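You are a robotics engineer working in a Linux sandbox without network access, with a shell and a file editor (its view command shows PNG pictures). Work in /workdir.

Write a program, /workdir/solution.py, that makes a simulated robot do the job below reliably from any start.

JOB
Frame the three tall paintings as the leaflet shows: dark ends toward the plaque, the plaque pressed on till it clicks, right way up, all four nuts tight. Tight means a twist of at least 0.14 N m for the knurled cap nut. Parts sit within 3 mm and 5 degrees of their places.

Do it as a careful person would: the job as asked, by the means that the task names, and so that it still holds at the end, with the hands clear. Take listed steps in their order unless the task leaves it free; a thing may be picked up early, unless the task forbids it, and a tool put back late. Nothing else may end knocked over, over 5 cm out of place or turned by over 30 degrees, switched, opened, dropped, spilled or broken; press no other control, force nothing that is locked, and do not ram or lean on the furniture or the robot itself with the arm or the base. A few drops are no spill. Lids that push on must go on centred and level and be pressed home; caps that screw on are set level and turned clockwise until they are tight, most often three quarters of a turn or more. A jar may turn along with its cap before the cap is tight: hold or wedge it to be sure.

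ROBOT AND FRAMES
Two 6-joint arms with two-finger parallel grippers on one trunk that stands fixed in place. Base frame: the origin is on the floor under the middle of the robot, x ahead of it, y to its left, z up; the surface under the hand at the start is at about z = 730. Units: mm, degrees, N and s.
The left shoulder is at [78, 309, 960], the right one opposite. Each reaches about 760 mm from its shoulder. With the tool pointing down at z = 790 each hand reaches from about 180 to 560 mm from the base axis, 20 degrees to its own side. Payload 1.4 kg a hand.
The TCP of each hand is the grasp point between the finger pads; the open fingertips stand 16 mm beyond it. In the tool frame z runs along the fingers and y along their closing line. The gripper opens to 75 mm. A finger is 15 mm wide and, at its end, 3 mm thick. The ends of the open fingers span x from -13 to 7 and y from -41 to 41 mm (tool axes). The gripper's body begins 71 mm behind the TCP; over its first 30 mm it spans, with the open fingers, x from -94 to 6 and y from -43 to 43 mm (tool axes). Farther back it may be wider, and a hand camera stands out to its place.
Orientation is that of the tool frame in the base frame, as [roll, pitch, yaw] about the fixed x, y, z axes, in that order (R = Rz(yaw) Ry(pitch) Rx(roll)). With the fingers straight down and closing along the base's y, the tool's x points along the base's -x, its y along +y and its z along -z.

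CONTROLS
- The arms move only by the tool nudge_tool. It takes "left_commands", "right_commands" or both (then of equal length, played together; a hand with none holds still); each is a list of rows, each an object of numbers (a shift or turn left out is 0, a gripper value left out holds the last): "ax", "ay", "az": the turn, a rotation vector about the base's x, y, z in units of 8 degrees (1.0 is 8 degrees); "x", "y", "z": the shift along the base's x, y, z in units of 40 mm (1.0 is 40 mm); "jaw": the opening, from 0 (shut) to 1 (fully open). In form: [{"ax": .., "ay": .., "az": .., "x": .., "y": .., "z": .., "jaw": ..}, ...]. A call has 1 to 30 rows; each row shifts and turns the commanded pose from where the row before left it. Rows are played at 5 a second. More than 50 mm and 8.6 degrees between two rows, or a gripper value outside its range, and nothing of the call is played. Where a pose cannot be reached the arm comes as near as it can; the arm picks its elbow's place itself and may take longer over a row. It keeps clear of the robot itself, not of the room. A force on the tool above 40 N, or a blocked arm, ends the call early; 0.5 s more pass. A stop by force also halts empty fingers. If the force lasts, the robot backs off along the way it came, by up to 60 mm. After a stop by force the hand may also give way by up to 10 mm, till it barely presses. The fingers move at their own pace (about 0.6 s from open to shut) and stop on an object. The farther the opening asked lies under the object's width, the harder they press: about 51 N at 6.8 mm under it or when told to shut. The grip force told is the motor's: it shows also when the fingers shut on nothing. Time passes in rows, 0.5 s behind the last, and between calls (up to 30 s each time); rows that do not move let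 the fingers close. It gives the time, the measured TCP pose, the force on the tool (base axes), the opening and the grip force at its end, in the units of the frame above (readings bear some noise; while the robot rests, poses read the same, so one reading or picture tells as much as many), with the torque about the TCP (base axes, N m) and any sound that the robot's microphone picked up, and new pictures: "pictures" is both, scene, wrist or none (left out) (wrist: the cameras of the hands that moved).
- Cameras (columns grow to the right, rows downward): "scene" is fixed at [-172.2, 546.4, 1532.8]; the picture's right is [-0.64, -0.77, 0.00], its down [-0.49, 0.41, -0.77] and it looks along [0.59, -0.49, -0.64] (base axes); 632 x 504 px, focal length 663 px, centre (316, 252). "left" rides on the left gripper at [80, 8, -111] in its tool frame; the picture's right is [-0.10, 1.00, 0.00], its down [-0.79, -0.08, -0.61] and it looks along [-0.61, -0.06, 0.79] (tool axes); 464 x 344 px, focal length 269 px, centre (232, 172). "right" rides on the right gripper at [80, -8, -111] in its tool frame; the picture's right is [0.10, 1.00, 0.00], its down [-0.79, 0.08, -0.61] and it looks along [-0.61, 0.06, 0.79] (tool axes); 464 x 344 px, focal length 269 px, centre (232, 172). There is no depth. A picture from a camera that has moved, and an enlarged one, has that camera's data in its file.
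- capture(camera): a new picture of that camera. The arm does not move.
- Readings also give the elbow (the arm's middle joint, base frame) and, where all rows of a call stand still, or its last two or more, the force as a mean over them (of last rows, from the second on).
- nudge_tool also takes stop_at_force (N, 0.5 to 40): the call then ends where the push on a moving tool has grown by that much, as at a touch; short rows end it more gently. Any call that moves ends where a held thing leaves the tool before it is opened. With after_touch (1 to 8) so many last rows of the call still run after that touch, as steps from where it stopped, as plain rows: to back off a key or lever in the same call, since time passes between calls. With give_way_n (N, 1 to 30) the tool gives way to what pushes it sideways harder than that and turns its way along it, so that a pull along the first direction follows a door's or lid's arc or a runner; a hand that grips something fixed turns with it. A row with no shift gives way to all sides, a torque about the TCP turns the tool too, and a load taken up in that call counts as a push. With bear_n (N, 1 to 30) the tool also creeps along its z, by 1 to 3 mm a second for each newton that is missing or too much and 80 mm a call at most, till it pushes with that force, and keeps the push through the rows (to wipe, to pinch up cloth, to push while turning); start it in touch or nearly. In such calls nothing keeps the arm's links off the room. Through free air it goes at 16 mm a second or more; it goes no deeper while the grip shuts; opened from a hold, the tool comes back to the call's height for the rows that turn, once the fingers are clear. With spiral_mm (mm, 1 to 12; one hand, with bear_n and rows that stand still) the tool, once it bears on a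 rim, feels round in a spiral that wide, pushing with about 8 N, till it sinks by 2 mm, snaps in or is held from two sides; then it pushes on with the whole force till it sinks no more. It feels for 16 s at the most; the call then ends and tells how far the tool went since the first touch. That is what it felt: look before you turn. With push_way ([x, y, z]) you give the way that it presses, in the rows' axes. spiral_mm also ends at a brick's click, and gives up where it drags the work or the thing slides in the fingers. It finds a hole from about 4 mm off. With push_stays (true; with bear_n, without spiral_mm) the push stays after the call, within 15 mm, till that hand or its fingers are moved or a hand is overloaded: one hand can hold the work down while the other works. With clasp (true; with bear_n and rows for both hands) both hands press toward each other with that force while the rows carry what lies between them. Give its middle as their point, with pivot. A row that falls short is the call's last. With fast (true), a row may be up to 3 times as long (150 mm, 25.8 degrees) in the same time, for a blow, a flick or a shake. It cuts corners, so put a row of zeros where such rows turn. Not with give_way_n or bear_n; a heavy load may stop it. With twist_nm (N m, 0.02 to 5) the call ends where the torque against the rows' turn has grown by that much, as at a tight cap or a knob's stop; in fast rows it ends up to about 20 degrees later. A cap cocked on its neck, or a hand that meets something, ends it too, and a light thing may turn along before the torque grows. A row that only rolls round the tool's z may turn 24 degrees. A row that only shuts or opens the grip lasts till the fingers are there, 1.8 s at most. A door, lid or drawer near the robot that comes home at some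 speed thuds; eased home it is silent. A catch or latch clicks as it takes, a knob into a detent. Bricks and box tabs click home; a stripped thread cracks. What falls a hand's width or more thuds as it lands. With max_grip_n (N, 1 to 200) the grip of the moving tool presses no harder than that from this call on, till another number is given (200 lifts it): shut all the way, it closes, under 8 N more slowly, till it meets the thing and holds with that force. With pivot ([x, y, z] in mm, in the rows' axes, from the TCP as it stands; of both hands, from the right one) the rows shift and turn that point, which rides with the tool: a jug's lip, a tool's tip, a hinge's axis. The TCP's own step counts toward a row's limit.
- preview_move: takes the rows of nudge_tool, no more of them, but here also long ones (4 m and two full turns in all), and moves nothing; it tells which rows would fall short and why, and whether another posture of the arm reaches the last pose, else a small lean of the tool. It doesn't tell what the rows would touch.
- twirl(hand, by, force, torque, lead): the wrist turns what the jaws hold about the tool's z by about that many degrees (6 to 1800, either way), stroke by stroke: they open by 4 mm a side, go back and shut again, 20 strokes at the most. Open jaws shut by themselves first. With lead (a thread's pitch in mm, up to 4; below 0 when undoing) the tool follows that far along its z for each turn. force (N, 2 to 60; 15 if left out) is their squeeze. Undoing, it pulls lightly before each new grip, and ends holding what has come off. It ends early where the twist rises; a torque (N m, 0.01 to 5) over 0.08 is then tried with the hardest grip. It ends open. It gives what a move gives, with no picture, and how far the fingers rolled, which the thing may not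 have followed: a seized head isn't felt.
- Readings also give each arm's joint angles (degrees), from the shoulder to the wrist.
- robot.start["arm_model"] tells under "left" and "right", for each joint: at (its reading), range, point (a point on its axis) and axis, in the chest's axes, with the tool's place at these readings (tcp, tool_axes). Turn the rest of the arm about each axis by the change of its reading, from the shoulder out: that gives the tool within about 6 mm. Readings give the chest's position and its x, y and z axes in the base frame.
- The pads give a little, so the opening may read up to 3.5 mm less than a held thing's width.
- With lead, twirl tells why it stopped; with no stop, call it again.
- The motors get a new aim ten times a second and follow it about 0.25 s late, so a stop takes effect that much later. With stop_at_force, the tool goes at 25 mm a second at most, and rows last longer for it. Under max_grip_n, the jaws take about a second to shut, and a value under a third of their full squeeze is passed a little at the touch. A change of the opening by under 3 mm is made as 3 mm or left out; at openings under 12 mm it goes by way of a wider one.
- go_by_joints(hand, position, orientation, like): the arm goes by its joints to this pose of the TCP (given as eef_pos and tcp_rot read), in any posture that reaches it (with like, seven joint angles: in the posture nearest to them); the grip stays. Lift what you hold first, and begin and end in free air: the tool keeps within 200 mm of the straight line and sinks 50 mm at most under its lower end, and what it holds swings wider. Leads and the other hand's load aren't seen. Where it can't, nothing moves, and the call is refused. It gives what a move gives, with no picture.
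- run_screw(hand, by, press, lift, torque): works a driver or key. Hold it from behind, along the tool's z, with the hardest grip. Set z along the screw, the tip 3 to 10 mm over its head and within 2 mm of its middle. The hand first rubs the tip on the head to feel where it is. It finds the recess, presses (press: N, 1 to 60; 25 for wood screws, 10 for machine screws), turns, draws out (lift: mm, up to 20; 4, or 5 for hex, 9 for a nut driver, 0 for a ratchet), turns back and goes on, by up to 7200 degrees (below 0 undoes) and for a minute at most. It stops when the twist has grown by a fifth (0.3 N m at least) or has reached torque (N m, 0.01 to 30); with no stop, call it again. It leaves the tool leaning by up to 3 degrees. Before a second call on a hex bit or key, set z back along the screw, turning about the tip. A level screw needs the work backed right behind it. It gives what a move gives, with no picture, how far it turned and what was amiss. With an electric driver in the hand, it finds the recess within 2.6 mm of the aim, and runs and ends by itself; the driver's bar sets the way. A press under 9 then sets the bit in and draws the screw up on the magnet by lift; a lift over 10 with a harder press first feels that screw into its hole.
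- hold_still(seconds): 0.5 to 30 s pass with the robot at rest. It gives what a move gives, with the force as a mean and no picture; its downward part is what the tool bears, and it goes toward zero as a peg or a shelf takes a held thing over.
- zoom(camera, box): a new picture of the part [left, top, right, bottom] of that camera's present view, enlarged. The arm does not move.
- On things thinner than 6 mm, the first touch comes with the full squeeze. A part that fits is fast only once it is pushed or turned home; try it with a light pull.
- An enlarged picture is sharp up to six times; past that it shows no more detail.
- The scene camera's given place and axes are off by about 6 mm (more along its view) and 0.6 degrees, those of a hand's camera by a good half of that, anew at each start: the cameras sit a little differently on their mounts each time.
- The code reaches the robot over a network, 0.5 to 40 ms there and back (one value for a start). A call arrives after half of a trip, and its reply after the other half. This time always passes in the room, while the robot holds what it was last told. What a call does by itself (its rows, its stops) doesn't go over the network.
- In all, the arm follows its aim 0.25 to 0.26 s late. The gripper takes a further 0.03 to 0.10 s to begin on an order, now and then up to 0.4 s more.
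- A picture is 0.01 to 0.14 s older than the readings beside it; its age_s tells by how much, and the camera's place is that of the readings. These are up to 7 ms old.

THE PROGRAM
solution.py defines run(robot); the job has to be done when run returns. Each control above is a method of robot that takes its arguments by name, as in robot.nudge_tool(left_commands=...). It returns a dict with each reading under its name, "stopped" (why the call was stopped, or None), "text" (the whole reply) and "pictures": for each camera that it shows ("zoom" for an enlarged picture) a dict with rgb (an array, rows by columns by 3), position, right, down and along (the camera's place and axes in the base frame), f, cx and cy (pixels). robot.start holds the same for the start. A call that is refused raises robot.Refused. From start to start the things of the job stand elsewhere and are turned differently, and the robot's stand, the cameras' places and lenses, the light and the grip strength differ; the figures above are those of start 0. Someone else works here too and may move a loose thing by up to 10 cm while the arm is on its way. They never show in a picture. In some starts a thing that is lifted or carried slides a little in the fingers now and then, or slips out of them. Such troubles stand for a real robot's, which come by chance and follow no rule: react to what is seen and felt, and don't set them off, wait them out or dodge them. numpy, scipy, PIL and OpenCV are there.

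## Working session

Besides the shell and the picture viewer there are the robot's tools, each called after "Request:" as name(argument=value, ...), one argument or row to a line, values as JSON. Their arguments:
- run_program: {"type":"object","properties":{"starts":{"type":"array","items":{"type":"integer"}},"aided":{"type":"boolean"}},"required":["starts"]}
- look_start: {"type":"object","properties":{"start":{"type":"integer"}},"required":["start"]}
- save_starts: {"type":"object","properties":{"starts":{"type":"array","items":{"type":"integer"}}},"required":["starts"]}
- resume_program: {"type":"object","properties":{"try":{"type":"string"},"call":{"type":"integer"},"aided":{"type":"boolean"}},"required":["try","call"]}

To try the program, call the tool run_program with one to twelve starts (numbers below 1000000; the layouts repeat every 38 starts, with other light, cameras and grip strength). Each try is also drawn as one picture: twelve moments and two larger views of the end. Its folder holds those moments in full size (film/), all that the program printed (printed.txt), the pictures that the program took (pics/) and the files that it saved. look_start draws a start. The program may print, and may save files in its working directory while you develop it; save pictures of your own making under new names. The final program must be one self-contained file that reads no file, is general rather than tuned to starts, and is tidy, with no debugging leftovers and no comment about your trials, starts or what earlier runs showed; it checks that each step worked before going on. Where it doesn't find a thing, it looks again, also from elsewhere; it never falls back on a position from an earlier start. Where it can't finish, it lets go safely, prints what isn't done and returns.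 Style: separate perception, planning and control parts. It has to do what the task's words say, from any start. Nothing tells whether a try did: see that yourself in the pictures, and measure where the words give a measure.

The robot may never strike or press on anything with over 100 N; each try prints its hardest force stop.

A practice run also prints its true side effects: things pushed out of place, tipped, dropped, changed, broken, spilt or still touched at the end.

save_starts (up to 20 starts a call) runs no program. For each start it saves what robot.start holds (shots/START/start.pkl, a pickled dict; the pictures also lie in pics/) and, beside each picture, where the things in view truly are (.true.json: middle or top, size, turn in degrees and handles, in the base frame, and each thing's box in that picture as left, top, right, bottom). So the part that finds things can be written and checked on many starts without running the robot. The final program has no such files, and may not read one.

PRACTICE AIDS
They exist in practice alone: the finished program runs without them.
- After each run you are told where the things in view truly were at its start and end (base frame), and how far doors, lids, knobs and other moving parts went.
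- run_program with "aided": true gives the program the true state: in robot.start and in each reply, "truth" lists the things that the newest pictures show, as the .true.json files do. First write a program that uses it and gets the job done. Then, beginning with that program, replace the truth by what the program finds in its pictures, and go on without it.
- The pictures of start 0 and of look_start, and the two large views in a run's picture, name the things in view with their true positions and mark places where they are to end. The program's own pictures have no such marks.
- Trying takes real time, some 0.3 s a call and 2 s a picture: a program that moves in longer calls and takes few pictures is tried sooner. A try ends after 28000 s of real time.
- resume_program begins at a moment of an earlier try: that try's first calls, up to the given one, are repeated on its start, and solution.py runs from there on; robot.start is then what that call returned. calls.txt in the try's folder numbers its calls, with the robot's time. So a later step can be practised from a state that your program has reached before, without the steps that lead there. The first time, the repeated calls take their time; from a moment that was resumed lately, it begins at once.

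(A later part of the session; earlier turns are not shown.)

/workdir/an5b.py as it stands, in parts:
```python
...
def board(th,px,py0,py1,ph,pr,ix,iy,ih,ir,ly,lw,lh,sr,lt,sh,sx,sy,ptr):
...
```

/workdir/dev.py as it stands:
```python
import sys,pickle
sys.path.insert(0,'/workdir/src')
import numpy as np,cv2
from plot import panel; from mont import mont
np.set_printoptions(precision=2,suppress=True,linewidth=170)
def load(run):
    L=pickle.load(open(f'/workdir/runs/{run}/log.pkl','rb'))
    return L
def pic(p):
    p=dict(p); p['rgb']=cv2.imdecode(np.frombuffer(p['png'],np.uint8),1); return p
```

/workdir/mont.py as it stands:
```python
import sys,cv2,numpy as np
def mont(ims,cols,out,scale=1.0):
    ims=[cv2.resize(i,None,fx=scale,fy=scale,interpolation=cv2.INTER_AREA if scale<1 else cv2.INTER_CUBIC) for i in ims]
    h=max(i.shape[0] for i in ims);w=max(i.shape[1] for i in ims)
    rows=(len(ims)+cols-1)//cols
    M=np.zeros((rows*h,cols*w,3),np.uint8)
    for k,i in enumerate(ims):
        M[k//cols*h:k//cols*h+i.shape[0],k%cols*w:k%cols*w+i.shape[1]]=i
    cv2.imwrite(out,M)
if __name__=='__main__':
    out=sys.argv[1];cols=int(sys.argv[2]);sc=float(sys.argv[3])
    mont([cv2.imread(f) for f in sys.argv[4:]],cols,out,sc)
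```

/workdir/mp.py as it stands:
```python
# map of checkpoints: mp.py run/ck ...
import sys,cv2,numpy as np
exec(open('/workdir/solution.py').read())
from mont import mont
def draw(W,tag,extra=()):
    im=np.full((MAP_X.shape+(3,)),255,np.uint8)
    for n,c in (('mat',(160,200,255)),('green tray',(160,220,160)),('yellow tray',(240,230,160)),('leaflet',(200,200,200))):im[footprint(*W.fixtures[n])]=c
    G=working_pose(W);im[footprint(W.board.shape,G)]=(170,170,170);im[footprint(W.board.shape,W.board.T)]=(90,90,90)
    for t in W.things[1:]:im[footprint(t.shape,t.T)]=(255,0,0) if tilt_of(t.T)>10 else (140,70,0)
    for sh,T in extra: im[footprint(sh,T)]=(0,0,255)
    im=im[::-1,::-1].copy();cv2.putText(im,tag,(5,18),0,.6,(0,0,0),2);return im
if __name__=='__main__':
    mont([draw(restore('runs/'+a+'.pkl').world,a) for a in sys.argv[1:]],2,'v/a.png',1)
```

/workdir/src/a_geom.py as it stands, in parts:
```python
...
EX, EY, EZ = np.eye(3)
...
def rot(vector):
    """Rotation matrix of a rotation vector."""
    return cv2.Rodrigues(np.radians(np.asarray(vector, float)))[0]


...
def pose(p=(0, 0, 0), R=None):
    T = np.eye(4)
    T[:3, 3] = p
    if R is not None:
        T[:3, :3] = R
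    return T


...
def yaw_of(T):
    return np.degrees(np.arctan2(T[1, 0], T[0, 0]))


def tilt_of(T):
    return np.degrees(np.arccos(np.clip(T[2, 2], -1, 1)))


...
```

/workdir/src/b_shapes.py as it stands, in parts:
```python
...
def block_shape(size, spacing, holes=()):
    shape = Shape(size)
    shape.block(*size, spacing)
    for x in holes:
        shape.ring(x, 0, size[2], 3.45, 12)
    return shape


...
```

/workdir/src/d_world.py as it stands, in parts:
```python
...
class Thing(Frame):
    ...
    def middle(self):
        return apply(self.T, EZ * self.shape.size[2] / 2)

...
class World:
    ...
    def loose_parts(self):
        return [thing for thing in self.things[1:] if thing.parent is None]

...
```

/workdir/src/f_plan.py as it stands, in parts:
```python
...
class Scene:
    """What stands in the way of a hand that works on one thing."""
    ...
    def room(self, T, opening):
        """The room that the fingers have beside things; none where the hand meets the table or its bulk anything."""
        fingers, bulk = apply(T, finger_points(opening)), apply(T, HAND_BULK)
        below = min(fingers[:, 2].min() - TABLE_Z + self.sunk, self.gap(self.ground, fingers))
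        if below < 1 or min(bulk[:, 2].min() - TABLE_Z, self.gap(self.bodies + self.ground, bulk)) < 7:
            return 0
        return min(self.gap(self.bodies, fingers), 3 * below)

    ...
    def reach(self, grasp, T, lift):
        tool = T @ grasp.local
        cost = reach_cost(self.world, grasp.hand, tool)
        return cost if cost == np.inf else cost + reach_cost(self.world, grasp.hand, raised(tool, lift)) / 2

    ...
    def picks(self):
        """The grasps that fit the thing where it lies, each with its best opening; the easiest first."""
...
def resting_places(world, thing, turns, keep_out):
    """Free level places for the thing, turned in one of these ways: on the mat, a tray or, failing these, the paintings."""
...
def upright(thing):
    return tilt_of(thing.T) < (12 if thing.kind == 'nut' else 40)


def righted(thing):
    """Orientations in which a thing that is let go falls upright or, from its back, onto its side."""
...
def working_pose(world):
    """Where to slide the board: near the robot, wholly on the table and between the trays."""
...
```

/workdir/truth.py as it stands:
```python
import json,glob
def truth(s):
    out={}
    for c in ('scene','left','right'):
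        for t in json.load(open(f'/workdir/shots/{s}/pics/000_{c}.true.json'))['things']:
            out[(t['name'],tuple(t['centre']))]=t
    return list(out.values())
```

```bash
cd /workdir && sed -n 1,300p src/h_job.py
```

```text
# ======================================================================
# Looking about: where to point the cameras, and what to conclude
# ======================================================================

# Points on the right half of the table that the survey looks at, with the hand's yaw and lean; the left half mirrors them.
SURVEY = [(330, -430, -20, -15), (520, -430, -10, 0), (520, -220, 5, 0), (330, -220, 10, -15), (350, -20, 30, -10),
          (500, 0, 30, 0), (440, 0, 85, -20), (450, -130, 85, -20), (460, -260, 85, -20), (460, -380, 80, -20),
          (440, -490, 70, -20)]


class Lookout:
    def __init__(self, world, arms):
        self.world, self.arms = world, arms

    def survey(self, shift=0):
        views = []
        for hand in sorted(BASES, key=lambda hand: hand != self.arms.hand):
            side = 1 if hand == 'right' else -1
            self.arms.use(hand)
            for x, y, yaw, lean in SURVEY:
                T = vantage(self.world, hand, np.array([x + shift, y * side, TABLE_Z + 15]), yaw * side, lean, 290)
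                if T is not None:
                    self.arms.travel(T, opening=FULL_OPENING)
                    views.append(self.arms.look())
        return views

    def take_stock(self):
        """Finds the board, the parts and what stands around them. Returns whether there is a board to work on."""
        world, views = self.world, []
        for shift in (0, 50, -40):
            views += self.survey(shift)
            for hand in BASES:
                world.fit_mount([view for view in views if view.hand == hand])
            if world.casts or find_board(world, views):
                for hand in BASES:
                    world.casts[hand] = colour_cast([world.aim(view) for view in views if view.hand == hand], world.board)
                for _ in range(2):
                    lacking = Counter(slot.kind for slot in SLOTS) - Counter(thing.kind for thing in world.things)
                    find_parts(world, views, lacking.elements())
                if find_fixtures(world, views):
                    for thing in world.loose_parts():
                        feel_ground(world, thing)
                    return True
        return False

    def look_at(self, point, distance, turn=0):
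        """A view of a point, with the working hand if that is near enough, else with the other; or None."""
        def remoteness(hand):
            return np.linalg.norm(point[:2] - BASES[hand][:2]) - 150 * (hand == self.arms.hand)

        for hand in sorted(BASES, key=remoteness):
            x, y, _ = point - BASES[hand]
            T = vantage(self.world, hand, point, np.degrees(np.arctan2(y, x)) + turn, 0, distance)
            if T is not None:
                self.arms.use(hand)
                self.arms.travel(T, opening=FULL_OPENING)
                return self.arms.look()
        return None

    def pictures(self, thing, view=None):
        """A view from where the hand is and, of a small thing, an enlarged one."""
        view, length = view or self.arms.look(), thing.shape.size[0]
        return [view] + ([self.arms.close_up(view, thing.middle, min(3, 140 / length))] if length < 70 else [])

    def watch(self, thing, views=None):
        """Observes a thing, the board with its parts and what is near the hand. Returns the thing's match and the board's."""
        world, assembly = self.world, self.world.assembly()
        shown = assembly + [other for other in world.things if other not in assembly
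                            and (other is thing or np.linalg.norm(other.middle - self.arms.tool.T[:3, 3]) < 150)]
        for other in shown:
            world.loosen(other, other.slack() * 0.04 ** 2)
        tallies = world.absorb(views or self.pictures(thing), shown, restless=True)
        tallies[0] = tallies[:len(assembly)].sum(0)
        return match_of(tallies[shown.index(thing)]), match_of(tallies[0])

    def track(self, thing, views=None):
        """Observes a thing that must show, and looks farther afield if it doesn't match. Returns whether it is seen."""
        views = views or self.pictures(thing)
        for widen in (0, 5):
            self.world.loosen(thing, thing.slack() * widen)
            match, board = self.watch(thing, views)
            self.last = match, board
            if (match or 0) > least_match(thing.kind):
                return True
        return False

    def examine(self, thing):
        """Looks from close by, and from several sides if need be, how a loose part lies. Returns whether it is there."""
        world, views, match = self.world, [], None
        for turn in (0, 60, -60):
            view = self.look_at(thing.middle, 170 + thing.shape.size[0] / 3, turn)
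            if view:
                pictures = self.pictures(thing, view)
                match = self.watch(thing, pictures)[0]
                views.append(pictures[-1])
            if tilt_of(thing.T) < 5 and (len(views) > 1 if thing.kind == 'nut' else (match or 0) > 0.62):
                break
        views = [world.aim(view) for view in views]
        known = fit_edges(views, thing.shape, thing.T, thing.doubt((0.5,) * 6), world.bodies(thing))
        ground = lowest(thing.kind, thing.T) - TABLE_Z
        fit = identify(views, thing.kind, (*thing.middle[:2], yaw_of(thing.T)), world.bodies(thing), ground)
        note('examine', thing.kind, thing.middle, tilt_of(thing.T), len(views), match, known.match, fit.match, tilt_of(fit.T), fit.T[:3, 3])
        if fit.match > known.match + 0.04:
            world.put(thing, None, fit.T, found_spread(thing.kind))
            world.absorb(views, [thing])
        if max(known.match, fit.match) < least_match(thing.kind):
            return False
        feel_ground(world, thing)
        if thing.kind == 'plaque' and upright(thing):
            self.read_title(thing, views)
        return True

    def read_title(self, plaque, views):
        """Turns the plaque's frame so that its title reads along x."""
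        reads = sum(reading_way(view, plaque) for view in views)
        for turn in (40, -40, 80, -80):
            note('reads', reads)
            if abs(reads) > 0.35:
                self.world.put(plaque, None, plaque.T @ flat_pose(0, 0, 0, 180 * (reads < 0)), (1, 1, 0.5, 0.3, 0.3, 1))
                return
            view = self.look_at(plaque.middle, 190, turn)
            reads += reading_way(self.pictures(plaque, view)[-1], plaque) if view else 0
        raise Setback("the plaque's title can't be read")

    def look_around(self, point):
        spots = [(0, 0, 0), (-70, 0, 0), (0, 90, 50), (70, 0, 0), (0, -90, -50)]
        views = [self.look_at(np.array([point[0] + x, point[1] + y, TABLE_Z + 15]), 270, turn) for x, y, turn in spots]
        return [view for view in views if view]

    def keep_board(self):
        """Makes sure of the board's place, and searches for it if it has been moved."""
        board = self.world.board
        view = self.look_at(board.middle, 290)
        if view and self.track(board, [view]):
            return
        note('board lost')
        if not (find_board(self.world, self.look_around(board.middle)) or find_board(self.world, self.survey())):
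            raise Setback("the board can't be found")

    def search(self, kind, near=None):
        """Looks for a loose part around a point, then everywhere. Returns whether it was found."""
        world, count = self.world, len(self.world.things)
        for wide in (False, True) if near is not None else (True,):
            if wide:
                views, area = self.survey(np.random.uniform(-40, 50)), True
            else:
                views, area = self.look_around(near), np.hypot(MAP_X - near[0], MAP_Y - near[1]) < 190
            find_parts(world, views, [kind], area, (TRAY_TOP / 2, PEG_TOP, PAINTING_TOP))
            if len(world.things) > count:
                note('found', kind, world.things[-1].middle, tilt_of(world.things[-1].T), wide)
                return True
        return False

    def nut_height(self, nut):
        """How high a nut that the hand hovers over stands above its seat."""
        world = self.world
        world.loosen(nut, nut.doubt((0.1, 0.1, 0.5, 0.3, 0.3, 0)))
        world.loosen(world.board, world.board.slack() * 0.03)
        if (self.watch(nut)[0] or 0) < least_match('nut'):
            world.put(nut, None, nut.T, found_spread('nut'))
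            raise Setback("the nut isn't seen on its stud")
        return nut.local[2, 3] - NUT_SEAT

    def seated(self, thing, slot):
        """Looks, from here and from aside, whether a part that was let go sits in its slot."""
        self.watch(thing)
        for turn in (50, -50):
            view = self.look_at(thing.middle, 190 + thing.shape.size[0] / 3, turn)
            match = view and self.watch(thing, [view])[0]
            note('seated?', match, offset(self.world, thing, nearest_place(self.world, slot, thing.T)))
            if (match or 0) > least_match(thing.kind) + 0.1 and sits_in(self.world, thing, slot):
                return True
        return False


# ======================================================================
# Handling: taking, setting down and fitting the parts
# ======================================================================


# The squeeze (N) with which nuts are turned, and the twist (N m) beyond that of free turning that shows them tight.
TURNING_GRIP, TIGHT_TWIST = 36.0, 0.18
# Where a part is aimed at each attempt, in mm: along the fingers' pads, across them, and the swing of its ends.
AIMS = [(0, 0, 0), (0, 0, 0), (0.8, 0, 0), (-0.8, 0, 0), (0, 0.5, 0.4), (0, -0.5, -0.4), (1.4, 0.2, -0.4), (-1.4, -0.2, 0.4)]


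class Fitter:
    def __init__(self, world, arms, lookout):
        self.world, self.arms, self.lookout = world, arms, lookout
        self.held, self.grasp, self.origin, self.clicked = None, None, None, False

    def follow(self, thing, planned):
        """Looks at a thing that the hand is about to take; if it shows, it must still be where the plan had it."""
        match = self.lookout.watch(thing)[0]
        note('follow', match, step_between(planned, thing.T))
        if match is not None and match < least_match(thing.kind) or np.linalg.norm(thing.T[:3, 3] - planned[:3, 3]) > 8:
            raise Setback(f'the {thing.kind} is no longer where it was')

    def close_on(self, thing, grasp, lift):
        arms, planned = self.arms, thing.T

        def above(height):
            return raised(levelled(thing) @ grasp.local, height)

        arms.use(grasp.hand)
        arms.travel(above(lift), opening=grasp.opening)
        self.follow(thing, planned)
        arms.glide(above(21))
        gap, along = (grasp.opening - grasp.width) / 2, 1.5 if thing.kind == 'nut' else 3
        for height, tolerances in ((16, (4, gap / 3, 3)), (0, (along, max(gap / 2, 1.5), 1.5))):
            self.follow(thing, planned)
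            arms.servo(above(height), pad_gauge(above(height), tolerances))
        self.follow(thing, planned)
        if arms.miss(above(0), pad_gauge(above(0), (along + 3, gap + 1, 4))) > 1:
            raise Setback(f"the fingers didn't get around the {thing.kind}")
        self.pinch(thing, grasp)

    def pinch(self, thing, grasp, squeeze=200):
        self.arms.grip(0, squeeze)
        if not -4.5 < self.arms.opening - grasp.width < 2.5:
            note('grip', self.arms.opening - grasp.width)
            self.arms.grip(grasp.opening)
            raise Setback(f'the fingers missed the {thing.kind}')

    def pick(self, thing, grasp):
        arms, lift, nominal = self.arms, carry_lift(thing.kind, thing.T), inv(grasp.local)
        self.close_on(thing, grasp, lift)
        self.held, self.grasp, self.origin = thing, grasp, thing.T
        step = step_between(nominal, inv(arms.tool.T) @ thing.T) * (1, 0, 1, 0, 1, 0)
        self.world.put(thing, arms.tool, moved(nominal, step), (0.7, 0.25, 0.45, 0.5, 0.7, 0.4), PAD)
        arms.withdraw(lift)
        self.check_hold('lifted')

    def check_hold(self, tag):
        """Looks at the held part, which may have slid in the fingers or out of them."""
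        thing = self.held
        if self.arms.opening < self.grasp.width - 6:
            raise Setback(f'the {thing.kind} slipped out of the fingers')
        seen = self.lookout.track(thing)
        note(tag, *self.lookout.last, offset(self.world, thing, self.place) if tag != 'lifted' and tag != 'rest' else '',
             step_between(inv(self.grasp.local), thing.local)[[0, 2, 4, 5]])
        if not seen:
            raise Setback(f"the {thing.kind} doesn't sit well in the fingers")

    def carry(self, goal):
        self.arms.travel(raised(goal, carry_lift(self.held.kind, goal)) @ inv(self.held.local), self.held)

    def release(self):
        """Opens the fingers as far as there is room and takes the hand away, sideways first if one finger lies low."""
        arms, thing, T = self.arms, self.held, self.arms.tool.T
        arms.grip(Scene(self.world, thing).best_opening(T, self.grasp.width)[1])
        self.world.put(thing, None, fallen(thing.kind, thing.T), found_spread(thing.kind))
        self.held = None
        if abs(T[2, 1]) > 0.4:
            arms.glide(shifted(T, -35 * unit(T[:3, 2] * (1, 1, 0))), pace=3)
        arms.withdraw(carry_lift(thing.kind, thing.T))

    def set_down(self, goal):
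        arms, thing = self.arms, self.held
        self.carry(goal)
        self.lookout.watch(thing)
        arms.glide(raised(goal, 9) @ inv(thing.local))
        T = raised(goal, 3) @ inv(thing.local)
        arms.servo(T, pad_gauge(T, (4, 4, 2)), 2)
        arms.press(lowest(thing.kind, thing.T) - lowest(thing.kind, goal) + 1.5, 0, thing.T)
        note('set down', step_between(goal, thing.T))
        self.release()

    def let_go(self):
        """After a setback: lifts the hand, and puts what it still holds in a free place or back where it came from."""
        arms, thing = self.arms, self.held
        if thing and arms.opening < 5:
            T, self.held = thing.T, None
            self.world.put(thing, None, flat_pose(*T[:2, 3], TABLE_Z + TRAY_TOP / 2, yaw_of(T)), found_spread(thing.kind))
        elif thing and thing.kind == 'plaque' and self.clicked:
            self.release()
        height = apply(arms.tool.T, finger_points(FULL_OPENING))[:, 2].min() - TABLE_Z - 15 * bool(self.held)
        if height < CARRY_HEIGHT - 5:
            arms.withdraw(max(CARRY_HEIGHT - height, 20))
        if self.held:
            grasps_now = [self.grasp._replace(local=inv(thing.local))]
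            leg = (upright(thing) and Scene(self.world, thing).best_leg(grasps_now, [self.origin])
                   or plan_rest(self.world, thing, grasps_now, as_it_lies(thing)))
            self.set_down(leg.goal if leg else self.origin)

    def slide_board(self, leg):
        arms, board = self.arms, self.world.board
        self.close_on(board, leg.grasp, 50)
        held = inv(arms.tool.T) @ board.T
        try:
            for _ in range(2):
                arms.glide(leg.goal @ inv(held), pace=8)
        finally:
            arms.grip(FULL_OPENING)
            T = arms.tool.T @ held
            self.world.put(board, None, flat_pose(*T[:2, 3], TABLE_Z, yaw_of(T)), (3, 3, 0.15, 0.05, 0.05, 3))
        arms.withdraw(55)
```

```bash
cd /workdir && sed -n 300,600p src/h_job.py; cat src/dev_main.py src/exp13.py
```

```text
    def land(self, slot, place, aim, beyond=2.5):
        """Holds the part just over what it goes onto, off by aim, and lowers it that far beyond the first touch."""
        world, arms, thing = self.world, self.arms, self.held
        entry, half = slot.entry - place[2, 3], thing.shape.size[0] / 2 - 9
        tolerances = (0.6, 0.6, 2.2, 1.5, min(1.5, 70 / (half + 1)), min(5, 32 / (half + 1)))
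        slant = arms.slant(world.board.T @ raised(place, entry))
        if abs(top_end(world, thing, place) - entry - 3) > 9:
            arms.glide(raised(world.board.T @ place, entry + 11) @ inv(thing.local))
            self.check_hold('near')
        for looks in range(4):
            goal = shifted(world.board.T @ place @ aim, (*4 * slant, entry + 4))
            T = goal @ inv(thing.local)
            measure = gauge(T, goal, tolerances, slant)
            if looks and arms.miss(T, measure) < 1.3:
                break
            arms.servo(T, measure, 4)
            self.check_hold('align')
        arms.press(offset(world, thing, place)[2] - entry + beyond, 2, thing.T)
        self.feel_pivot('land')

    def gauge_nut(self, slot, place, across):
        """Rests the held nut's rim on the tip of its stud. That tells its distance, which the camera judges poorly."""
        world, nut = self.world, self.held
        self.land(slot, place, pose(5 * across), beyond=4)
        miss = slot.entry - place[2, 3] - offset(world, nut, place)[2]
        ray = np.r_[unit(nut.local[:3, 3] - world.cameras[self.arms.hand].local[:3, 3]), 0, 0, 0]
        if abs(miss) < 3.5:
            world.loosen(nut, 4 * np.outer(ray, ray))
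            world.constrain(nut, np.eye(6)[2] * miss, (999, 999, 0.2, 999, 999, 999))
        note('gauged', miss, offset(world, nut, place))

    def went_on(self, slot, place):
        """Whether the part that has landed has sunk onto its pegs, pins or studs, if need be after a shake."""
        def sunk():
            return slot.entry - place[2, 3] - top_end(self.world, self.held, place) > (1.8 if slot.kind == 'nut' else 2.5)

        if not sunk():
            self.arms.press(1, 3, self.held.T, shake=True)
            self.feel_pivot('shaken')
        return sunk()

    def feel_pivot(self, tag):
        """Looks at the held part after a push, which may have tipped it in the fingers."""
        self.world.loosen(self.held, self.held.doubt((0.2, 0, 0.2, 0, 1, 0), PAD))
        self.check_hold(tag)

    def lower(self, place):
        """Follows pegs or studs down. Returns whether both ends of the part came along."""
        world, arms, thing = self.world, self.arms, self.held
        while (height := offset(world, thing, place)[2]) > 3.5:
            arms.glide(raised(world.board.T @ place, max(height - 13, 0)) @ inv(thing.local), pace=5)
            if offset(world, thing, place)[2] > max(height - 9, 2.5):
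                arms.press(2, 3, thing.T, shake=True)
            self.feel_pivot('sink')
            if top_end(world, thing, place) > max(height - 2.5, 4):
                return False
        return True

    def press_home(self):
        """Presses the plaque ever harder until it clicks. Returns whether it did."""
        snaps = self.arms.snaps
        for force in (10, 15, 19, 23, 27, 32):
            with contextlib.suppress(Setback):
                self.arms.press(0.5, force, self.held.T)
            self.clicked = self.arms.snaps > snaps
            if self.clicked:
                break
        return self.clicked

    def stroke(self, nut, turn, limit=None):
        """Turns the gripped nut clockwise; given a limit, in short steps until that twist is held. Returns the twists."""
        arms, T, centre = self.arms, self.arms.tool.T, nut.T[:3, 3]
        step, twists = turn / (turn // 15 if limit else 1), []
        with contextlib.suppress(Setback):
            for done in np.arange(0, turn - 1, step):
                arms.swivel(raised(swung(T, centre, -done), -done * PITCH / 360), centre, -step, -step * PITCH / 360)
                twists.append(arms.twist)
                if limit and np.sum(np.array(twists) > limit) == 3:
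                    break
        return np.array(twists)

    def tighten(self, nut):
        """Screws a nut down, stroke by stroke, until it resists. The grip slips well before the thread could strip."""
        world, arms, plan = self.world, self.arms, plan_stroke(self.world, nut)
        if plan is None:
            raise Setback("a nut can't be reached for turning")
        grasp, turn = plan
        note('strokes', grasp.hand, turn, round(np.degrees(np.arcsin(grasp.local[2, 0]))))

        def above(height):
            return raised(flat_pose(*nut.T[:3, 3], yaw) @ grasp.local, height)

        yaw, heights, idle, recent = yaw_of(nut.T), [], [0.1], int(np.ceil(900 / turn))
        arms.use(grasp.hand)
        arms.travel(above(25), opening=grasp.opening)
        while len(heights) < 6 * recent:
            heights.append(self.lookout.nut_height(nut))
            stalled, low = len(heights) > recent and heights[-1 - recent] - heights[-1] < 0.6, heights[-1] < 2.5
            if stalled and not low:
                raise Setback("a nut doesn't run down its stud")
            arms.servo(above(1.5), pad_gauge(above(0), (1.5, 2, 1.5)))
            self.pinch(nut, grasp, TURNING_GRIP * (1.4 if stalled else 1))
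            limit = np.median(idle) + TIGHT_TWIST if low else None
            twists = self.stroke(nut, turn, limit)
            note('stroke', heights[-1], twists, arms.opening, yaw_of(world.board.T), *self.lookout.last)
            arms.grip(grasp.opening)
            if low and np.sum(twists > limit) >= 2:
                world.loosen(world.board, world.board.slack() * 0.2)
                arms.withdraw(30)
                self.lookout.nut_height(nut)
                return
            idle += [] if low else list(twists)
            turned = wrap(yaw_of(above(0)) - yaw_of(arms.tool.T) - 120) + 120
            arms.steer(raised(arms.tool.T, 6), pad_gauge(arms.tool.T, (2, 2, 3)))
            arms.swivel(swung(above(7), nut.middle, -turned), nut.middle, turned)
            arms.sync(arms.command)
        raise Setback("a nut doesn't get tight")

    def drive_home(self, place):
        """Takes a part that has gone on the rest of its way, or a nut onto its thread. Returns whether that worked."""
        arms, thing = self.arms, self.held
        if thing.kind == 'nut':
            turn = free_turn(Scene(self.world, thing), arms.hand, arms.tool.T, thing.middle, arms.opening + 2)
            self.stroke(thing, max(turn, 20))
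            return True
        if not self.lower(place):
            return False
        if thing.kind == 'plaque':
            return self.press_home()
        arms.press(1, 2, thing.T)
        return True

    def fit(self, slot, goal):
        """Puts the held part into its slot and lets go."""
        world, arms, thing = self.world, self.arms, self.held
        place = self.place = nearest_place(world, slot, goal)
        self.carry(world.board.T @ place)
        if not self.lookout.track(world.board):
            raise Setback('the board is no longer where it was')
        self.check_hold('over')
        across = unit((inv(world.board.T @ place) @ arms.tool.T)[:3, 1] * (1, 1, 0))
        drift = np.zeros(3)
        for attempt, (ahead, aside, swing) in enumerate(AIMS):
            if not Scene(world, thing).allows(arms.hand, world.board.T @ place @ inv(thing.local), self.grasp.width):
                raise Setback(f'the {thing.kind} has slid too far in the fingers')
            if slot.kind == 'nut' and attempt % 4 == 0:
                self.gauge_nut(slot, place, across)
            aim = ahead * np.cross(across, EZ) + aside * across
            self.land(slot, place, flat_pose(*aim - drift, np.degrees(swing / max(thing.shape.size[0] / 2, 30))))
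            drift = np.clip(drift + 0.5 * (offset(world, thing, place)[:3] - aim) * (1, 1, 0), -1.5, 1.5)
            if self.went_on(slot, place) and self.drive_home(place):
                break
            note('RETRY')
        else:
            raise Setback(f"the {thing.kind} won't go on")
        self.release()
        if slot.kind == 'nut':
            world.put(thing, world.board, raised(slot.local, THREAD_LENGTH), (0.3, 0.3, 0.7, 0.5, 0.5, 0.1))
        else:
            world.put(thing, world.board, place, (0.8, 0.8, 0.7, 0.5, 0.4, 0.5))


# ======================================================================
# The job
# ======================================================================


class Job:
    def __init__(self, robot):
        self.world = World()
        self.arms = Arms(robot, self.world)
        self.lookout = Lookout(self.world, self.arms)
        self.fitter = Fitter(self.world, self.arms, self.lookout)
        self.fitted = []

    def persist(self, step, *arguments, tries=10):
        """Repeats a step, which returns whether it is through, and recovers from setbacks. Returns whether it got through."""
        unsure = False
        for _ in range(tries):
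            try:
                if unsure:
                    self.fitter.let_go()
                    self.lookout.keep_board()
                    unsure = False
                if step(*arguments):
                    return True
            except Setback as setback:
                unsure = True
                note('SETBACK', setback)
                print('Trying again:', setback)
        return False

    def seek(self, thing):
        """Forgets how a loose part lay, and searches for it."""
        self.world.things.remove(thing)
        self.lookout.search(thing.kind, thing.middle)

    def confirmed(self, thing):
        """Whether a loose part lies where it is known to be; if not, it is searched for."""
        there = self.lookout.examine(thing)
        if not there:
            self.seek(thing)
        return there

    def move(self, thing, leg):
        """Sets a loose part down elsewhere."""
        self.fitter.pick(thing, leg.grasp)
        self.fitter.set_down(leg.goal)
        if 10 < tilt_of(leg.goal) % 90 < 80:
            self.seek(thing)
        else:
            self.lookout.watch(thing)

    def bring_board_near(self):
        """One step towards a board within easy reach: a part out of its way, or the slide itself."""
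        world = self.world
        goal = working_pose(world)
        step = step_between(world.board.T, goal)
        note('board', world.board.T[:3, 3], yaw_of(world.board.T), step)
        if np.linalg.norm(step[:2]) < 18 and abs(step[5]) < 9:
            return True
        way = board_hull(world.board.T, goal)
        for thing in world.loose_parts():
            if Scene.gap([(shape, inv(T)) for shape, T in way], apply(thing.T, thing.shape.points) * (1, 1, 0) + EZ * (TABLE_Z + 5)) < 5:
                if self.confirmed(thing):
                    picks = Scene(world, thing).picks()
                    leg = (plan_rest(world, thing, picks, righted(thing), keep_out=way)
                           or plan_rest(world, thing, picks, as_it_lies(thing), keep_out=way))
                    if leg is None:
                        raise Setback(f"the {thing.kind} can't be taken out of the board's way")
                    note('=====', thing.kind, leg.grasp.hand, False, leg.cost, leg.goal[:3, 3], tilt_of(leg.goal))
                    self.move(thing, leg)
                return False
        leg = plan_slide(world, goal)
        if leg is None:
            raise Setback("the board's pegs are out of reach")
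        self.fitter.slide_board(leg)
        note('slid', *self.lookout.watch(world.board))
        return False

    def bring(self, slot):
        """One leg of a part's way into the slot. Returns the part once it sits there."""
        world, goal = self.world, self.world.board.T @ slot.local
        parts = [thing for thing in world.things if thing.kind == slot.kind and thing not in self.fitted]
        if not parts:
            self.lookout.search(slot.kind)
            return None
        for thing in sorted(parts, key=lambda thing: np.linalg.norm(thing.middle - goal[:3, 3])):
            if thing.parent is None and not self.confirmed(thing):
                return None
            if sits_in(world, thing, slot) and (slot.kind != 'plaque' or self.fitter.clicked):
                local = inv(world.board.T) @ thing.T
                world.put(thing, world.board, raised(slot.local, local[2, 3] - NUT_SEAT) if slot.kind == 'nut' else local, (0.5,) * 6)
                return thing
            leg, final = plan_leg(world, thing, slot)
            if leg:
                break
        else:
            raise Setback(f'no {slot.kind} can be taken')
        note('=====', slot.kind, leg.grasp.hand, final, leg.cost, leg.grasp.opening, round(np.degrees(np.arcsin(leg.grasp.local[2, 0]))), leg.goal[:3, 3], tilt_of(leg.goal))
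        if not final:
            self.move(thing, leg)
            return None
        self.fitter.pick(thing, leg.grasp)
        self.fitter.fit(slot, leg.goal)
        if slot.kind == 'nut' or self.lookout.seated(thing, slot) or slot.kind == 'plaque':
            return thing
        world.put(thing, None, thing.T, found_spread(thing.kind))
        raise Setback(f"the {slot.kind} doesn't sit right")

    def fill(self, slot):
        """One step towards a slot that is filled for good. Returns whether it is."""
        world, thing = self.world, self.bring(slot)
        if thing is None:
            return False
        if slot.kind == 'nut':
            self.fitter.tighten(thing)
        if slot.kind.endswith('painting'):
            cleats = [other for other in world.things if other.kind == 'cleat']
            world.things.remove(min(cleats, key=lambda cleat: np.linalg.norm(cleat.middle - thing.middle)))
        self.fitted.append(thing)
        return True
import os, time, pickle, traceback
np.set_printoptions(precision=2,suppress=True,linewidth=200)
REC=None
def note(*a):
    with open('notes.txt','a') as f: print(f'[{REC.n}]',*[round(float(x),2) if isinstance(x,(float,np.floating)) else x for x in a],file=f)
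KNOWN=('left_','right_','chest','time','truth')
class Rec:
    def __init__(self, robot, n=0):
        self.robot=robot; self.start=robot.start; self.Refused=robot.Refused; self.n=n; self.log={n:('start',{},self.slim(robot.start))}
    def slim(self,r):
        out={k:v for k,v in r.items() if k not in('pictures','arm_model')}
        out['pictures']={c:{**{k:v for k,v in p.items() if k!='rgb'},'png':cv2.imencode('.jpg',p['rgb'],[1,95,cv2.IMWRITE_JPEG_SAMPLING_FACTOR,cv2.IMWRITE_JPEG_SAMPLING_FACTOR_444])[1].tobytes()} for c,p in (r.get('pictures') or {}).items()}
        return out
    def __getattr__(self,name):
        if name.startswith('__'): raise AttributeError(name)
        f=getattr(self.robot,name)
        def call(**kw):
            r=f(**kw); self.n+=1; self.log[self.n]=(name,kw,self.slim(r))
            m=[l for l in r['text'].split('\n') if l and not l.startswith(KNOWN) and 'allow a turn' not in l and '.png' not in l and l!='taken']
            if r.get('stopped') or m: note('!!',name,r.get('stopped'),m)
            return r
        return call
    def save(self): pickle.dump(self.log,open('log.pkl','wb'))
OWN=('left_','right_','chest','time','truth')
class Rec:
    def __init__(self, robot, n=0):
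        self.robot=robot; self.start=robot.start; self.Refused=robot.Refused; self.n=n; self.log={n:('start',{},self.slim(robot.start))}
    def slim(self,r):
        out={k:v for k,v in r.items() if k not in('pictures','arm_model')}
        out['pictures']={c:{**{k:v for k,v in p.items() if k!='rgb'},'png':cv2.imencode('.jpg',p['rgb'],[1,95,cv2.IMWRITE_JPEG_SAMPLING_FACTOR,cv2.IMWRITE_JPEG_SAMPLING_FACTOR_444])[1].tobytes()} for c,p in (r.get('pictures') or {}).items()}
        return out
    def __getattr__(self,name):
        if name.startswith('__'): raise AttributeError(name)
        f=getattr(self.robot,name)
        def call(**kw):
            r=f(**kw); self.n+=1; self.log[self.n]=(name,kw,self.slim(r))
            m=[l for l in r['text'].split('\n') if l and not l.startswith(KNOWN) and 'allow a turn' not in l and '.png' not in l and l!='taken']
            if r.get('stopped') or m: note('!!',name,r.get('stopped'),m)
            return r
        return call
    def save(self): pickle.dump(self.log,open('log.pkl','wb'))
import io
class Pk(pickle.Pickler):
    def persistent_id(self,o):
        if isinstance(o,Rec): return 'REC'
        if isinstance(o,type) and globals().get(o.__name__) is o and o.__name__ in OWN: return o.__name__
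    def reducer_override(self,o):
        if type(o).__name__ in OWN and not isinstance(o,(tuple,type)): return make,(type(o).__name__,),vars(o)
        if o is make: return str,('MAKE',)
        return NotImplemented
OWN=('Job','Lookout','Fitter','Arms','World','Frame','Thing','Tool','Shape','View')
def checkpoint(job,tag):
    import sys,types
    m=sys.modules.setdefault('devmod',types.ModuleType('devmod'))
    for k in OWN+('Slot','Grasp','Leg'): globals()[k].__module__='devmod'; setattr(m,k,globals()[k])
    robot,job.arms.robot=job.arms.robot,None; reply,job.arms.reply=job.arms.reply,None
    pickle.dump(job,open(f'ck_{REC.n}.pkl','wb')); job.arms.robot=robot; job.arms.reply=reply; note('CHECKPOINT',tag,'t',reply['time'],'cpu',time.process_time())
def restore(path):
    import sys,types
    m=sys.modules.setdefault('devmod',types.ModuleType('devmod'))
    for k in OWN+('Slot','Grasp','Leg'): globals()[k].__module__='devmod'; setattr(m,k,globals()[k])
    job=pickle.load(open(path,'rb')); job.arms.robot=REC; return job
OVER={}
_absorb=World.absorb
def absorb(self,views,things,**o):
    r=_absorb(self,views,things,**o)
    if len(views)==1 and REC:
        v=views[0]; OVER[REC.n]=[visible_edges(v,t.shape,t.T,self.bodies(t))[0] for t in things] if self.aim2(v) else None
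    return r
def aim2(self,v):
    v.T=self.tools[v.hand].true_pose(v.joints,v.lag)@self.cameras[v.hand].local; return True
World.absorb=absorb; World.aim2=aim2
_save=Rec.save
def save(self): _save(self); pickle.dump(OVER,open('over.pkl','wb'))
Rec.save=save
def run(robot):
    global REC,JOB
    REC=Rec(robot)
    try:
        JOB=job=Job(REC); job.arms.park_both(); note('stock',job.lookout.take_stock(),len(job.world.things)); checkpoint(job,'stock')
        job.persist(job.bring_board_near); checkpoint(job,'slid')
        for slot in SLOTS:
            if not job.persist(job.fill,slot,tries=7): note('GAVE UP'); job.fitter.let_go(); break
            checkpoint(job,'tight' if slot.kind=='nut' else slot.kind); REC.save()
        else: note('ALL DONE')
        job.arms.travel(PARKED[job.arms.hand])
    except BaseException: note(traceback.format_exc())
    REC.save()
```

```bash
cd /workdir && cat an21.py an26.py devp.py sm.py nn.sh | head -150
```

```text
from devp import *
import sys
ALL=['cleat']*3+['orange painting','pink painting','blue painting','plaque']+['long rail','short rail']*2+['nut']*4
for s in [int(a) for a in sys.argv[1:]] or SET:
    V=survey(s);W=World();TT=true_things(s);t0=time.time()
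    for h in BASES:W.fit_mount([v for v in V if v.hand==h])
    ok=find_board(W,V);W.casts={h:colour_cast([W.aim(v) for v in V if v.hand==h],W.board) for h in BASES};t1=time.time()
    if not ok:print(s,'NO BOARD');continue
    find_parts(W,V,ALL);find_fixtures(W,V);t2=time.time()
    print(s,len(W.things),'t',round(t1-t0),round(t2-t1),end=' ');E=[]
    c=lambda k,T:apply(T,[0,0,SHAPES[k].size[2]/2]);pairs=[]
    for k,T,tilt in TT:
        m=[t for t in W.things if t.kind==k and np.linalg.norm(t.middle-c(k,T))<25]
        if not m:print('MISSING',k,c(k,T).round(),tilt,end='; ');continue
        pairs.append((k,T,tilt,min(m,key=lambda t:np.linalg.norm(t.middle-c(k,T)))))
    A=np.array([p[3].middle for p in pairs]);B=np.array([c(*p[:2]) for p in pairs]);M=cv2.estimateAffinePartial2D(A[:,:2].copy(),B[:,:2].copy(),method=cv2.LMEDS)[0]
    A[:,:2]=A[:,:2]@M[:,:2].T+M[:,2];g=np.degrees(np.arctan2(M[1,0],M[0,0]))
    for (k,T,tilt,m),e in zip(pairs,A-B):
        dy=wrap(yaw_of(m.T)+g-yaw_of(T),360 if k=='board' or 'paint' in k else 180)*(k!='nut');dt=tilt_of(m.T)-tilt
        if k=='board':e[2]=0
        if abs(dy)>2 or abs(dt)>(5 if k!='nut' else 12) or np.abs(e).max()>4:print('BAD',k,c(k,T).round(),e.round(),round(dy),round(tilt_of(m.T)),tilt,end='; ')
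    print('std',np.std(A-B,0).round(1),[sorted(sh.size[:2].round().astype(int).tolist()) for sh,T in list(W.fixtures.values())[:3]])
    pickle.dump(W,open(f'/tmp/F{s}.pkl','wb'))
# offline planner check on the surveyed worlds
from devp import *
import sys
def lean_of(g):return round(np.degrees(np.arcsin(g.local[2,0])))
for s in [int(a) for a in sys.argv[1:]] or SET:
    W=pickle.load(open(f'/tmp/F{s}.pkl','rb'));W.fixtures={k:(block_shape(sh.size,1000),T) for k,(sh,T) in W.fixtures.items()};t0=time.time()
    G=working_pose(W);leg=plan_slide(W,G);print(s,'board',W.board.T[:2,3].round(),round(yaw_of(W.board.T)),'->',G[:2,3].round(),round(yaw_of(G)),leg and (leg.grasp.hand[0],lean_of(leg.grasp),round(leg.cost,1)),end=' | ')
    W.board.local=G
    for slot in SLOTS:
        c=[t for t in W.loose_parts() if t.kind==slot.kind]
        if not c:print('none',end=' ');continue
        g=W.board.T@slot.local;t=min(c,key=lambda t:np.linalg.norm(t.middle-g[:3,3]));print(slot.kind[:2],end=':')
        for k in range(4):
            leg,final=plan_leg(W,t,slot)
            if leg is None:print('FAIL',t.middle.round(),end=' ');break
            print(f'{leg.grasp.hand[0]}{lean_of(leg.grasp)}'+(f'({leg.cost:.0f})' if leg.cost>4 else ''),end=' ' if final else '>')
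            if final:break
            t.local=leg.goal if tilt_of(leg.goal)<1 else flat_pose(*leg.goal[:2,3],lowest(t.kind,leg.goal),yaw_of(leg.goal))
        t.parent,t.local=W.board,slot.local
        if slot.kind=='nut':
            p=plan_stroke(W,t);print('S',p and (p[0].hand[0],lean_of(p[0]),p[1]),end=' ')
    print('t',round(time.time()-t0))
import os
os.environ['OPENBLAS_NUM_THREADS']='1';os.environ['OMP_NUM_THREADS']='1'
from dev import *
from truth import truth
import time
note=lambda *a:None
for f in ('a_geom','b_shapes','c_track','d_world','e_find','f_plan'):
    if os.path.exists(f'/workdir/src/{f}.py'): exec(compile(open(f'/workdir/src/{f}.py').read(),f'/workdir/src/{f}.py','exec'))
KIND={'frame back board':'board','mounting cleat':'cleat','tall orange painting':'orange painting','tall pink painting':'pink painting','tall blue painting':'blue painting','title plaque':'plaque','long frame rail':'long rail','short frame rail':'short rail','knurled cap nut':'nut'}
SET=[0,1,2,9,14,17,19,27,29,32,34,35]
def survey(s):
    L=load(f'011_start{s}');N=pickle.load(open(f'/workdir/runs/011_start{s}/notes.pkl','rb'))
    return [View(h,pic(L[n][2]['pictures'][h]),inverse(h,m),inverse(h,c)-inverse(h,m),75,camera_in_tool(h)) for n,t,h,c,m in N if t=='survey']
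def true_things(s):
    out=[]
    for t in truth(s%38):
        if t['name'] in KIND:
            k=KIND[t['name']];c=np.array(t['centre']);h=22 if k=='board' else SHAPES[k].size[2]/2
            out.append((k,flat_pose(c[0],c[1],c[2]-h,t['yaw']+(90 if k=='cleat' or 'painting' in k else 0)),t.get('tilt',0)))
    return out
def show(view,bodies,scale=1.5,mask=True):
    im=cv2.resize((255*(view.rgb[...,::-1]/255)**.75).astype(np.uint8),None,fx=scale,fy=scale,interpolation=cv2.INTER_CUBIC)
    for i,(S,T) in enumerate(bodies):
        uv,n,J=visible_edges(view,S,T,bodies[:i]+bodies[i+1:])
        if not len(uv):continue
        o,st=edge_candidates(view,uv,n,3);m=(st*np.exp(-.5*o**2)).max(1)
        for u,k in zip(uv,m): cv2.circle(im,tuple(((u+0.5)*scale*16-8).astype(int)),14,(0,255,0) if k>0.3 else (0,0,255),-1,cv2.LINE_AA,4)
    if mask: cv2.drawContours(im,[(c*scale).astype(int) for c in cv2.findContours(1-view.clear,0,1)[0]],-1,(255,255,0),1)
    return im
# summary of a run's notes
import sys,glob,re
for d in sorted(glob.glob(f'/workdir/runs/{sys.argv[1]}_start*'),key=lambda d:int(d.split('start')[1])):
    try:L=open(d+'/notes.txt').read().split('\n')
    except: print(d,'no notes');continue
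    out=[];k=0
    for l in L:
        m=re.match(r'\[(\d+)\] (.*)',l)
        if not m:
            if re.match(r'\w*(Error|Exception)',l):out.append('\n   CRASH '+l)
            continue
        n,t=m.groups()
        if t.startswith('====='):
            w=t.split();out.append(' '+w[1][:2]+('' if 'True' in t else '>'))
        elif t=='RETRY':out.append('r')
        elif t.startswith('stroke '):k+=1
        elif t.startswith('CHECKPOINT tight'):out.append(str(k));k=0
        elif t.startswith('CHECKPOINT stock'):out.append('')
        elif t.startswith('stock') and t!='stock True 16':out.append(t)
        elif t.startswith('SETBACK'):out.append(f'[{n}:'+t[8:].replace('the ','')+']')
        elif t.startswith(('GAVE','ALL DONE','REFUSED','board lost','found')):out.append(f' <{n}:{t[:40]}>')
        elif t.startswith('!!') and 'zoom' not in t and 'snap' not in t:out.append(f' <{n}:{t[3:70]}>')
    print(d.split('start')[1]+':',''.join(out))
n () 
{ 
    grep -v -E 'steer|zoom' runs/$1/notes.txt | awk -F'[][]' -v a=$2 -v b=$3 '$2>=a && $2<=b' | cut -c1-${4:-140}
}
```

```bash
cd /workdir && (python3 an21.py 0 1 2 9 14 17 > /tmp/o1.txt 2>&1 & python3 an21.py 19 27 29 32 34 35 > /tmp/o2.txt 2>&1; wait); cat /tmp/o1.txt /tmp/o2.txt
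```

```text
0 16 t 4 20 BAD nut [284. 129. 739.] [1. 1. 1.] 0 23 90; std [0.4 0.4 0.8] [[312, 392], [240, 280], [257, 263]]
1 16 t 3 20 BAD nut [292. 206. 742.] [ 0.  1. -1.] 0 3 29; BAD nut [446. 222. 746.] [-0. -1. -4.] 0 179 0; BAD nut [510. 230. 746.] [ 0.  0. -4.] 0 178 0; std [0.3 0.3 1.4] [[315, 394], [242, 282], [254, 263]]
2 16 t 3 17 std [0.3 0.3 0.9] [[314, 386], [243, 283], [253, 264]]
9 16 t 3 17 std [0.2 0.4 1. ] [[313, 381], [242, 284], [254, 263]]
14 16 t 3 19 std [0.2 0.3 0.8] [[318, 392], [243, 283], [254, 265]]
17 16 t 3 16 std [0.3 0.3 1. ] [[318, 391], [242, 284], [254, 264]]
19 16 t 3 20 std [0.3 0.3 0.3] [[313, 435], [242, 282], [256, 263]]
27 16 t 3 21 std [0.3 0.4 0.9] [[312, 378], [243, 284], [253, 263]]
29 16 t 3 18 BAD nut [279. 245. 739.] [1. 0. 1.] 0 4 90; std [0.5 0.2 0.7] [[314, 392], [242, 282], [252, 263]]
32 16 t 3 18 BAD nut [321. 338. 739.] [ 1. -0. -0.] 0 18 90; std [0.3 0.2 0.5] [[315, 379], [244, 282], [253, 263]]
34 16 t 3 20 std [0.3 0.3 0.8] [[318, 374], [243, 283], [253, 262]]
35 16 t 3 16 std [0.4 0.3 0.5] [[317, 380], [243, 282], [250, 264]]
```

```bash
cd /workdir && (python3 an26.py 0 1 2 9 14 17 > /tmp/o1.txt 2>&1 & python3 an26.py 19 27 29 32 34 35 > /tmp/o2.txt 2>&1; wait); cat /tmp/o1.txt /tmp/o2.txt
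```

```text
0 board [ 431. -134.] -97 -> [ 385. -152.] -97 ('r', 0, 0.0) | cl:r0 cl:r0 cl:r0 or:r0 pi:r-8 bl:r0 pl:r20(6) lo:l-32(4) lo:l0 sh:r-16 sh:l-8 nu:r-24 S ('r', 0, 190) nu:l0 S ('l', 0, 190) nu:r-16 S ('r', -8, 190) nu:FAIL [286. 128. 740.] S ('r', 0, 190) t 6
1 board [408.  31.] -14 -> [385.  28.] 0 ('r', 0, 0.0) | cl:r0 cl:r-8 cl:r-16 or:r0 pi:r-8 bl:r-16 pl:r-8 lo:l0 lo:l0 sh:l-8 sh:l0 nu:FAIL [507. 235. 742.] S ('l', 0, 190) nu:l0 S ('l', 0, 190) nu:l0 S ('l', 0, 190) nu:FAIL [443. 226. 742.] S ('r', -8, 190) t 5
2 board [570.  33.] 98 -> [429.  31.] 90 ('l', -16, 0.4) | cl:r0 cl:r-8 cl:r-16 or:r-16>r0 pi:r-16>r-8 bl:r-16>r-16 pl:r-16 lo:l0 lo:l-8 sh:l0 sh:l-8 nu:l0 S ('l', 0, 190) nu:l-32 S ('r', -8, 190) nu:l0 S ('l', 0, 190) nu:l-24 S ('l', -8, 190) t 7
9 board [ 480. -115.] 175 -> [ 390. -125.] 180 ('r', -8, 0.0) | cl:r0 cl:r0 cl:r0 or:r-8>r0 pi:r-8>r0 bl:r-8>r0 pl:r0 lo:l-8>r-8 lo:FAIL [419. 351. 739.] sh:l0 sh:l-32 nu:r0 S ('r', 0, 190) nu:l-24 S ('r', -8, 190) nu:l-16>r-8 S ('r', -8, 190) nu:l0 S ('r', 0, 190) t 14
14 board [552. -40.] -87 -> [435. -40.] -87 ('r', -16, 0.4) | cl:r-8 cl:r-8 cl:r0 or:r-16 pi:r-16 bl:r-16 pl:r0 lo:l-16 lo:l0 sh:l0>l-32 sh:l-8 nu:l0>r-16 S ('r', -8, 190) nu:l0 S ('l', -8, 190) nu:l-16 S ('l', -8, 190) nu:l-16 S ('r', -8, 190) t 11
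17 board [570.  34.] -88 -> [425.  30.] -90 ('l', -16, 0.6) | cl:r-16 cl:r-8 cl:r0 or:r-16 pi:r-16 bl:r-16 pl:r-8 lo:l-8 lo:l0 sh:l-8 sh:l0 nu:l-32 S ('r', -8, 190) nu:l0 S ('l', 0, 190) nu:l-8 S ('l', 0, 190) nu:l-24 S ('l', 0, 190) t 6
19 board [ 379. -126.] 26 -> [ 385. -139.] 0 ('r', 0, 0.0) | cl:r0 cl:r0 cl:r0 or:r0 pi:r0 bl:r0 pl:r-8 lo:l0 lo:l0>r0 sh:r-8 sh:l0 nu:r-16 S ('l', -24, 100) nu:r0 S ('r', 0, 190) nu:l49(5)>r-8 S ('l', 0, 190) nu:r0 S ('r', -32, 180) t 8
27 board [515. -83.] -88 -> [385. -70.] -88 ('r', -8, 0.0) | cl:r0 cl:r0 cl:r0 or:r-8 pi:r-16 bl:r-8 pl:r0 lo:l-16 lo:l0 sh:l-32 sh:l-8 nu:l-16>r-24 S ('r', 0, 190) nu:l0 S ('l', 0, 190) nu:l-8 S ('l', -8, 190) nu:l-16 S ('r', -8, 190) t 8
29 board [394.   8.] -170 -> [385.   4.] -180 ('l', 0, 0.0) | cl:r-8 cl:r0 cl:r0 or:r0>r-8 pi:r0>r0 bl:r-8>r0 pl:r-8 lo:l-8 lo:l0 sh:l0 sh:l-8 nu:l0 S ('r', 0, 190) nu:l-8 S ('l', 0, 190) nu:l-32 S ('r', -8, 190) nu:FAIL [281. 250. 740.] S ('r', 0, 190) t 27
32 board [508.  66.] 180 -> [396.  49.] 180 ('l', 0, 0.0) | cl:r-16 cl:r-8 cl:r0 or:r-8>r-16 pi:r-8>r-8 bl:r-16>r0 pl:r-16 lo:l0 lo:l-8 sh:l-8 sh:l-8 nu:l0 S ('r', 0, 190) nu:l-8 S ('l', 0, 190) nu:l-24 S ('r', -8, 190) nu:l-26>l0 S ('l', 0, 190) t 9
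34 board [573. -71.] -86 -> [439. -69.] -86 ('r', -16, 0.4) | cl:r-8 cl:r-8 cl:r0 or:r-16 pi:r-24 bl:r-16 pl:r0 lo:l-24 lo:l0>r0 sh:l-8(4)>r-8 sh:l-8 nu:r-32(4) S ('r', -8, 190) nu:l0 S ('l', 0, 190) nu:l-16 S ('l', -16, 180) nu:l-24 S ('r', 0, 190) t 8
35 board [540. -36.] -95 -> [439. -36.] -90 ('r', -8, 0.3) | cl:r-8 cl:r-8 cl:r0 or:r-16 pi:r-24 bl:r-16 pl:r0 lo:l-24 lo:l-8 sh:l0>l-24 sh:l-8 nu:r-32 S ('r', -8, 190) nu:l-8 S ('l', -8, 190) nu:l-16 S ('l', -16, 170) nu:l-24 S ('r', 0, 190) t 5
```

```bash
cd /workdir && cat > an50.py <<'E'
from devp import *
import sys
s=int(sys.argv[1])
W=pickle.load(open(f'/tmp/F{s}.pkl','rb'));W.fixtures={k:(block_shape(sh.size,1000),T) for k,(sh,T) in W.fixtures.items()}
W.board.local=working_pose(W)
for t in W.loose_parts():
    if upright(t) or 'rail' not in t.kind: continue
    print(t.kind,t.middle.round(),tilt_of(t.T).round(),yaw_of(t.T).round())
    sc=Scene(W,t);P=sc.picks();print([(g.hand[0],round(g.cost,1),g.local[:3,3].round().tolist(),g.opening-g.width) for g in P[:6]],len(P))
    for R in righted(t):
        turns=[rot(EZ*y)@R for y in range(0,360,30)]
        pl=resting_places(W,t,turns,[])
        nr=nroom=0
        for c,T in pl:
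            for g in P[:8]:
                if sc.reach(g,T,50)<np.inf:
                    nr+=1;nroom+=sc.room(T@g.local,g.width+1)>0.3
        print(round(tilt_of(pose(R=R))),len(pl),nr,nroom)
E
for s in 9 14 34 35; do python3 an50.py $s; done; python3 mp.py 027_start9/$(ls runs/027_start9 | grep ck_ | sort -t_ -k2 -n | tail -1 | sed 's/.pkl//')
```

```text
long rail [419. 351. 739.] 90.0 5.0
[('l', np.float64(0.9), [-87.0, -15.0, 12.0], np.float64(14.0)), ('l', np.float64(1.0), [-85.0, -14.0, 12.0], np.float64(14.0)), ('l', np.float64(1.3), [-90.0, -15.0, 12.0], np.float64(14.0)), ('l', np.float64(2.0), [-82.0, -15.0, 12.0], np.float64(10.0)), ('l', np.float64(2.2), [-92.0, -15.0, 12.0], np.float64(14.0))] 5
0 60 67 0
25 44 80 2
short rail [368. 156. 738.] 90.0 85.0
[('r', np.float64(1.0), [-52.0, -15.0, 12.0], np.float64(14.0)), ('l', np.float64(1.1), [47.0, -14.0, 12.0], np.float64(5.0)), ('l', np.float64(1.1), [49.0, -15.0, 12.0], np.float64(5.0)), ('l', np.float64(1.2), [-47.0, -14.0, 12.0], np.float64(14.0)), ('r', np.float64(1.4), [-49.0, -15.0, 12.0], np.float64(14.0)), ('l', np.float64(1.4), [52.0, -15.0, 12.0], np.float64(5.0))] 34
0 128 342 0
25 86 206 26
long rail [553. 378. 737.] 90.0 176.0
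[('l', np.float64(0.3), [67.0, 14.0, 12.0], np.float64(14.0)), ('l', np.float64(0.3), [69.0, 15.0, 12.0], np.float64(14.0)), ('l', np.float64(0.6), [72.0, 15.0, 12.0], np.float64(14.0)), ('l', np.float64(0.9), [85.0, 14.0, 12.0], np.float64(14.0)), ('l', np.float64(0.9), [87.0, 15.0, 12.0], np.float64(14.0)), ('l', np.float64(1.2), [90.0, 15.0, 12.0], np.float64(14.0))] 11
0 56 161 0
25 56 219 44
short rail [381. 133. 738.] 90.0 88.0
[('l', np.float64(0.7), [47.0, -14.0, 12.0], np.float64(14.0)), ('l', np.float64(0.7), [49.0, -15.0, 12.0], np.float64(14.0)), ('l', np.float64(1.0), [52.0, -15.0, 12.0], np.float64(14.0)), ('l', np.float64(1.3), [65.0, -14.0, 12.0], np.float64(14.0)), ('l', np.float64(1.3), [67.0, -15.0, 12.0], np.float64(14.0)), ('l', np.float64(1.6), [70.0, -15.0, 12.0], np.float64(14.0))] 15
0 162 420 0
25 124 183 28
```

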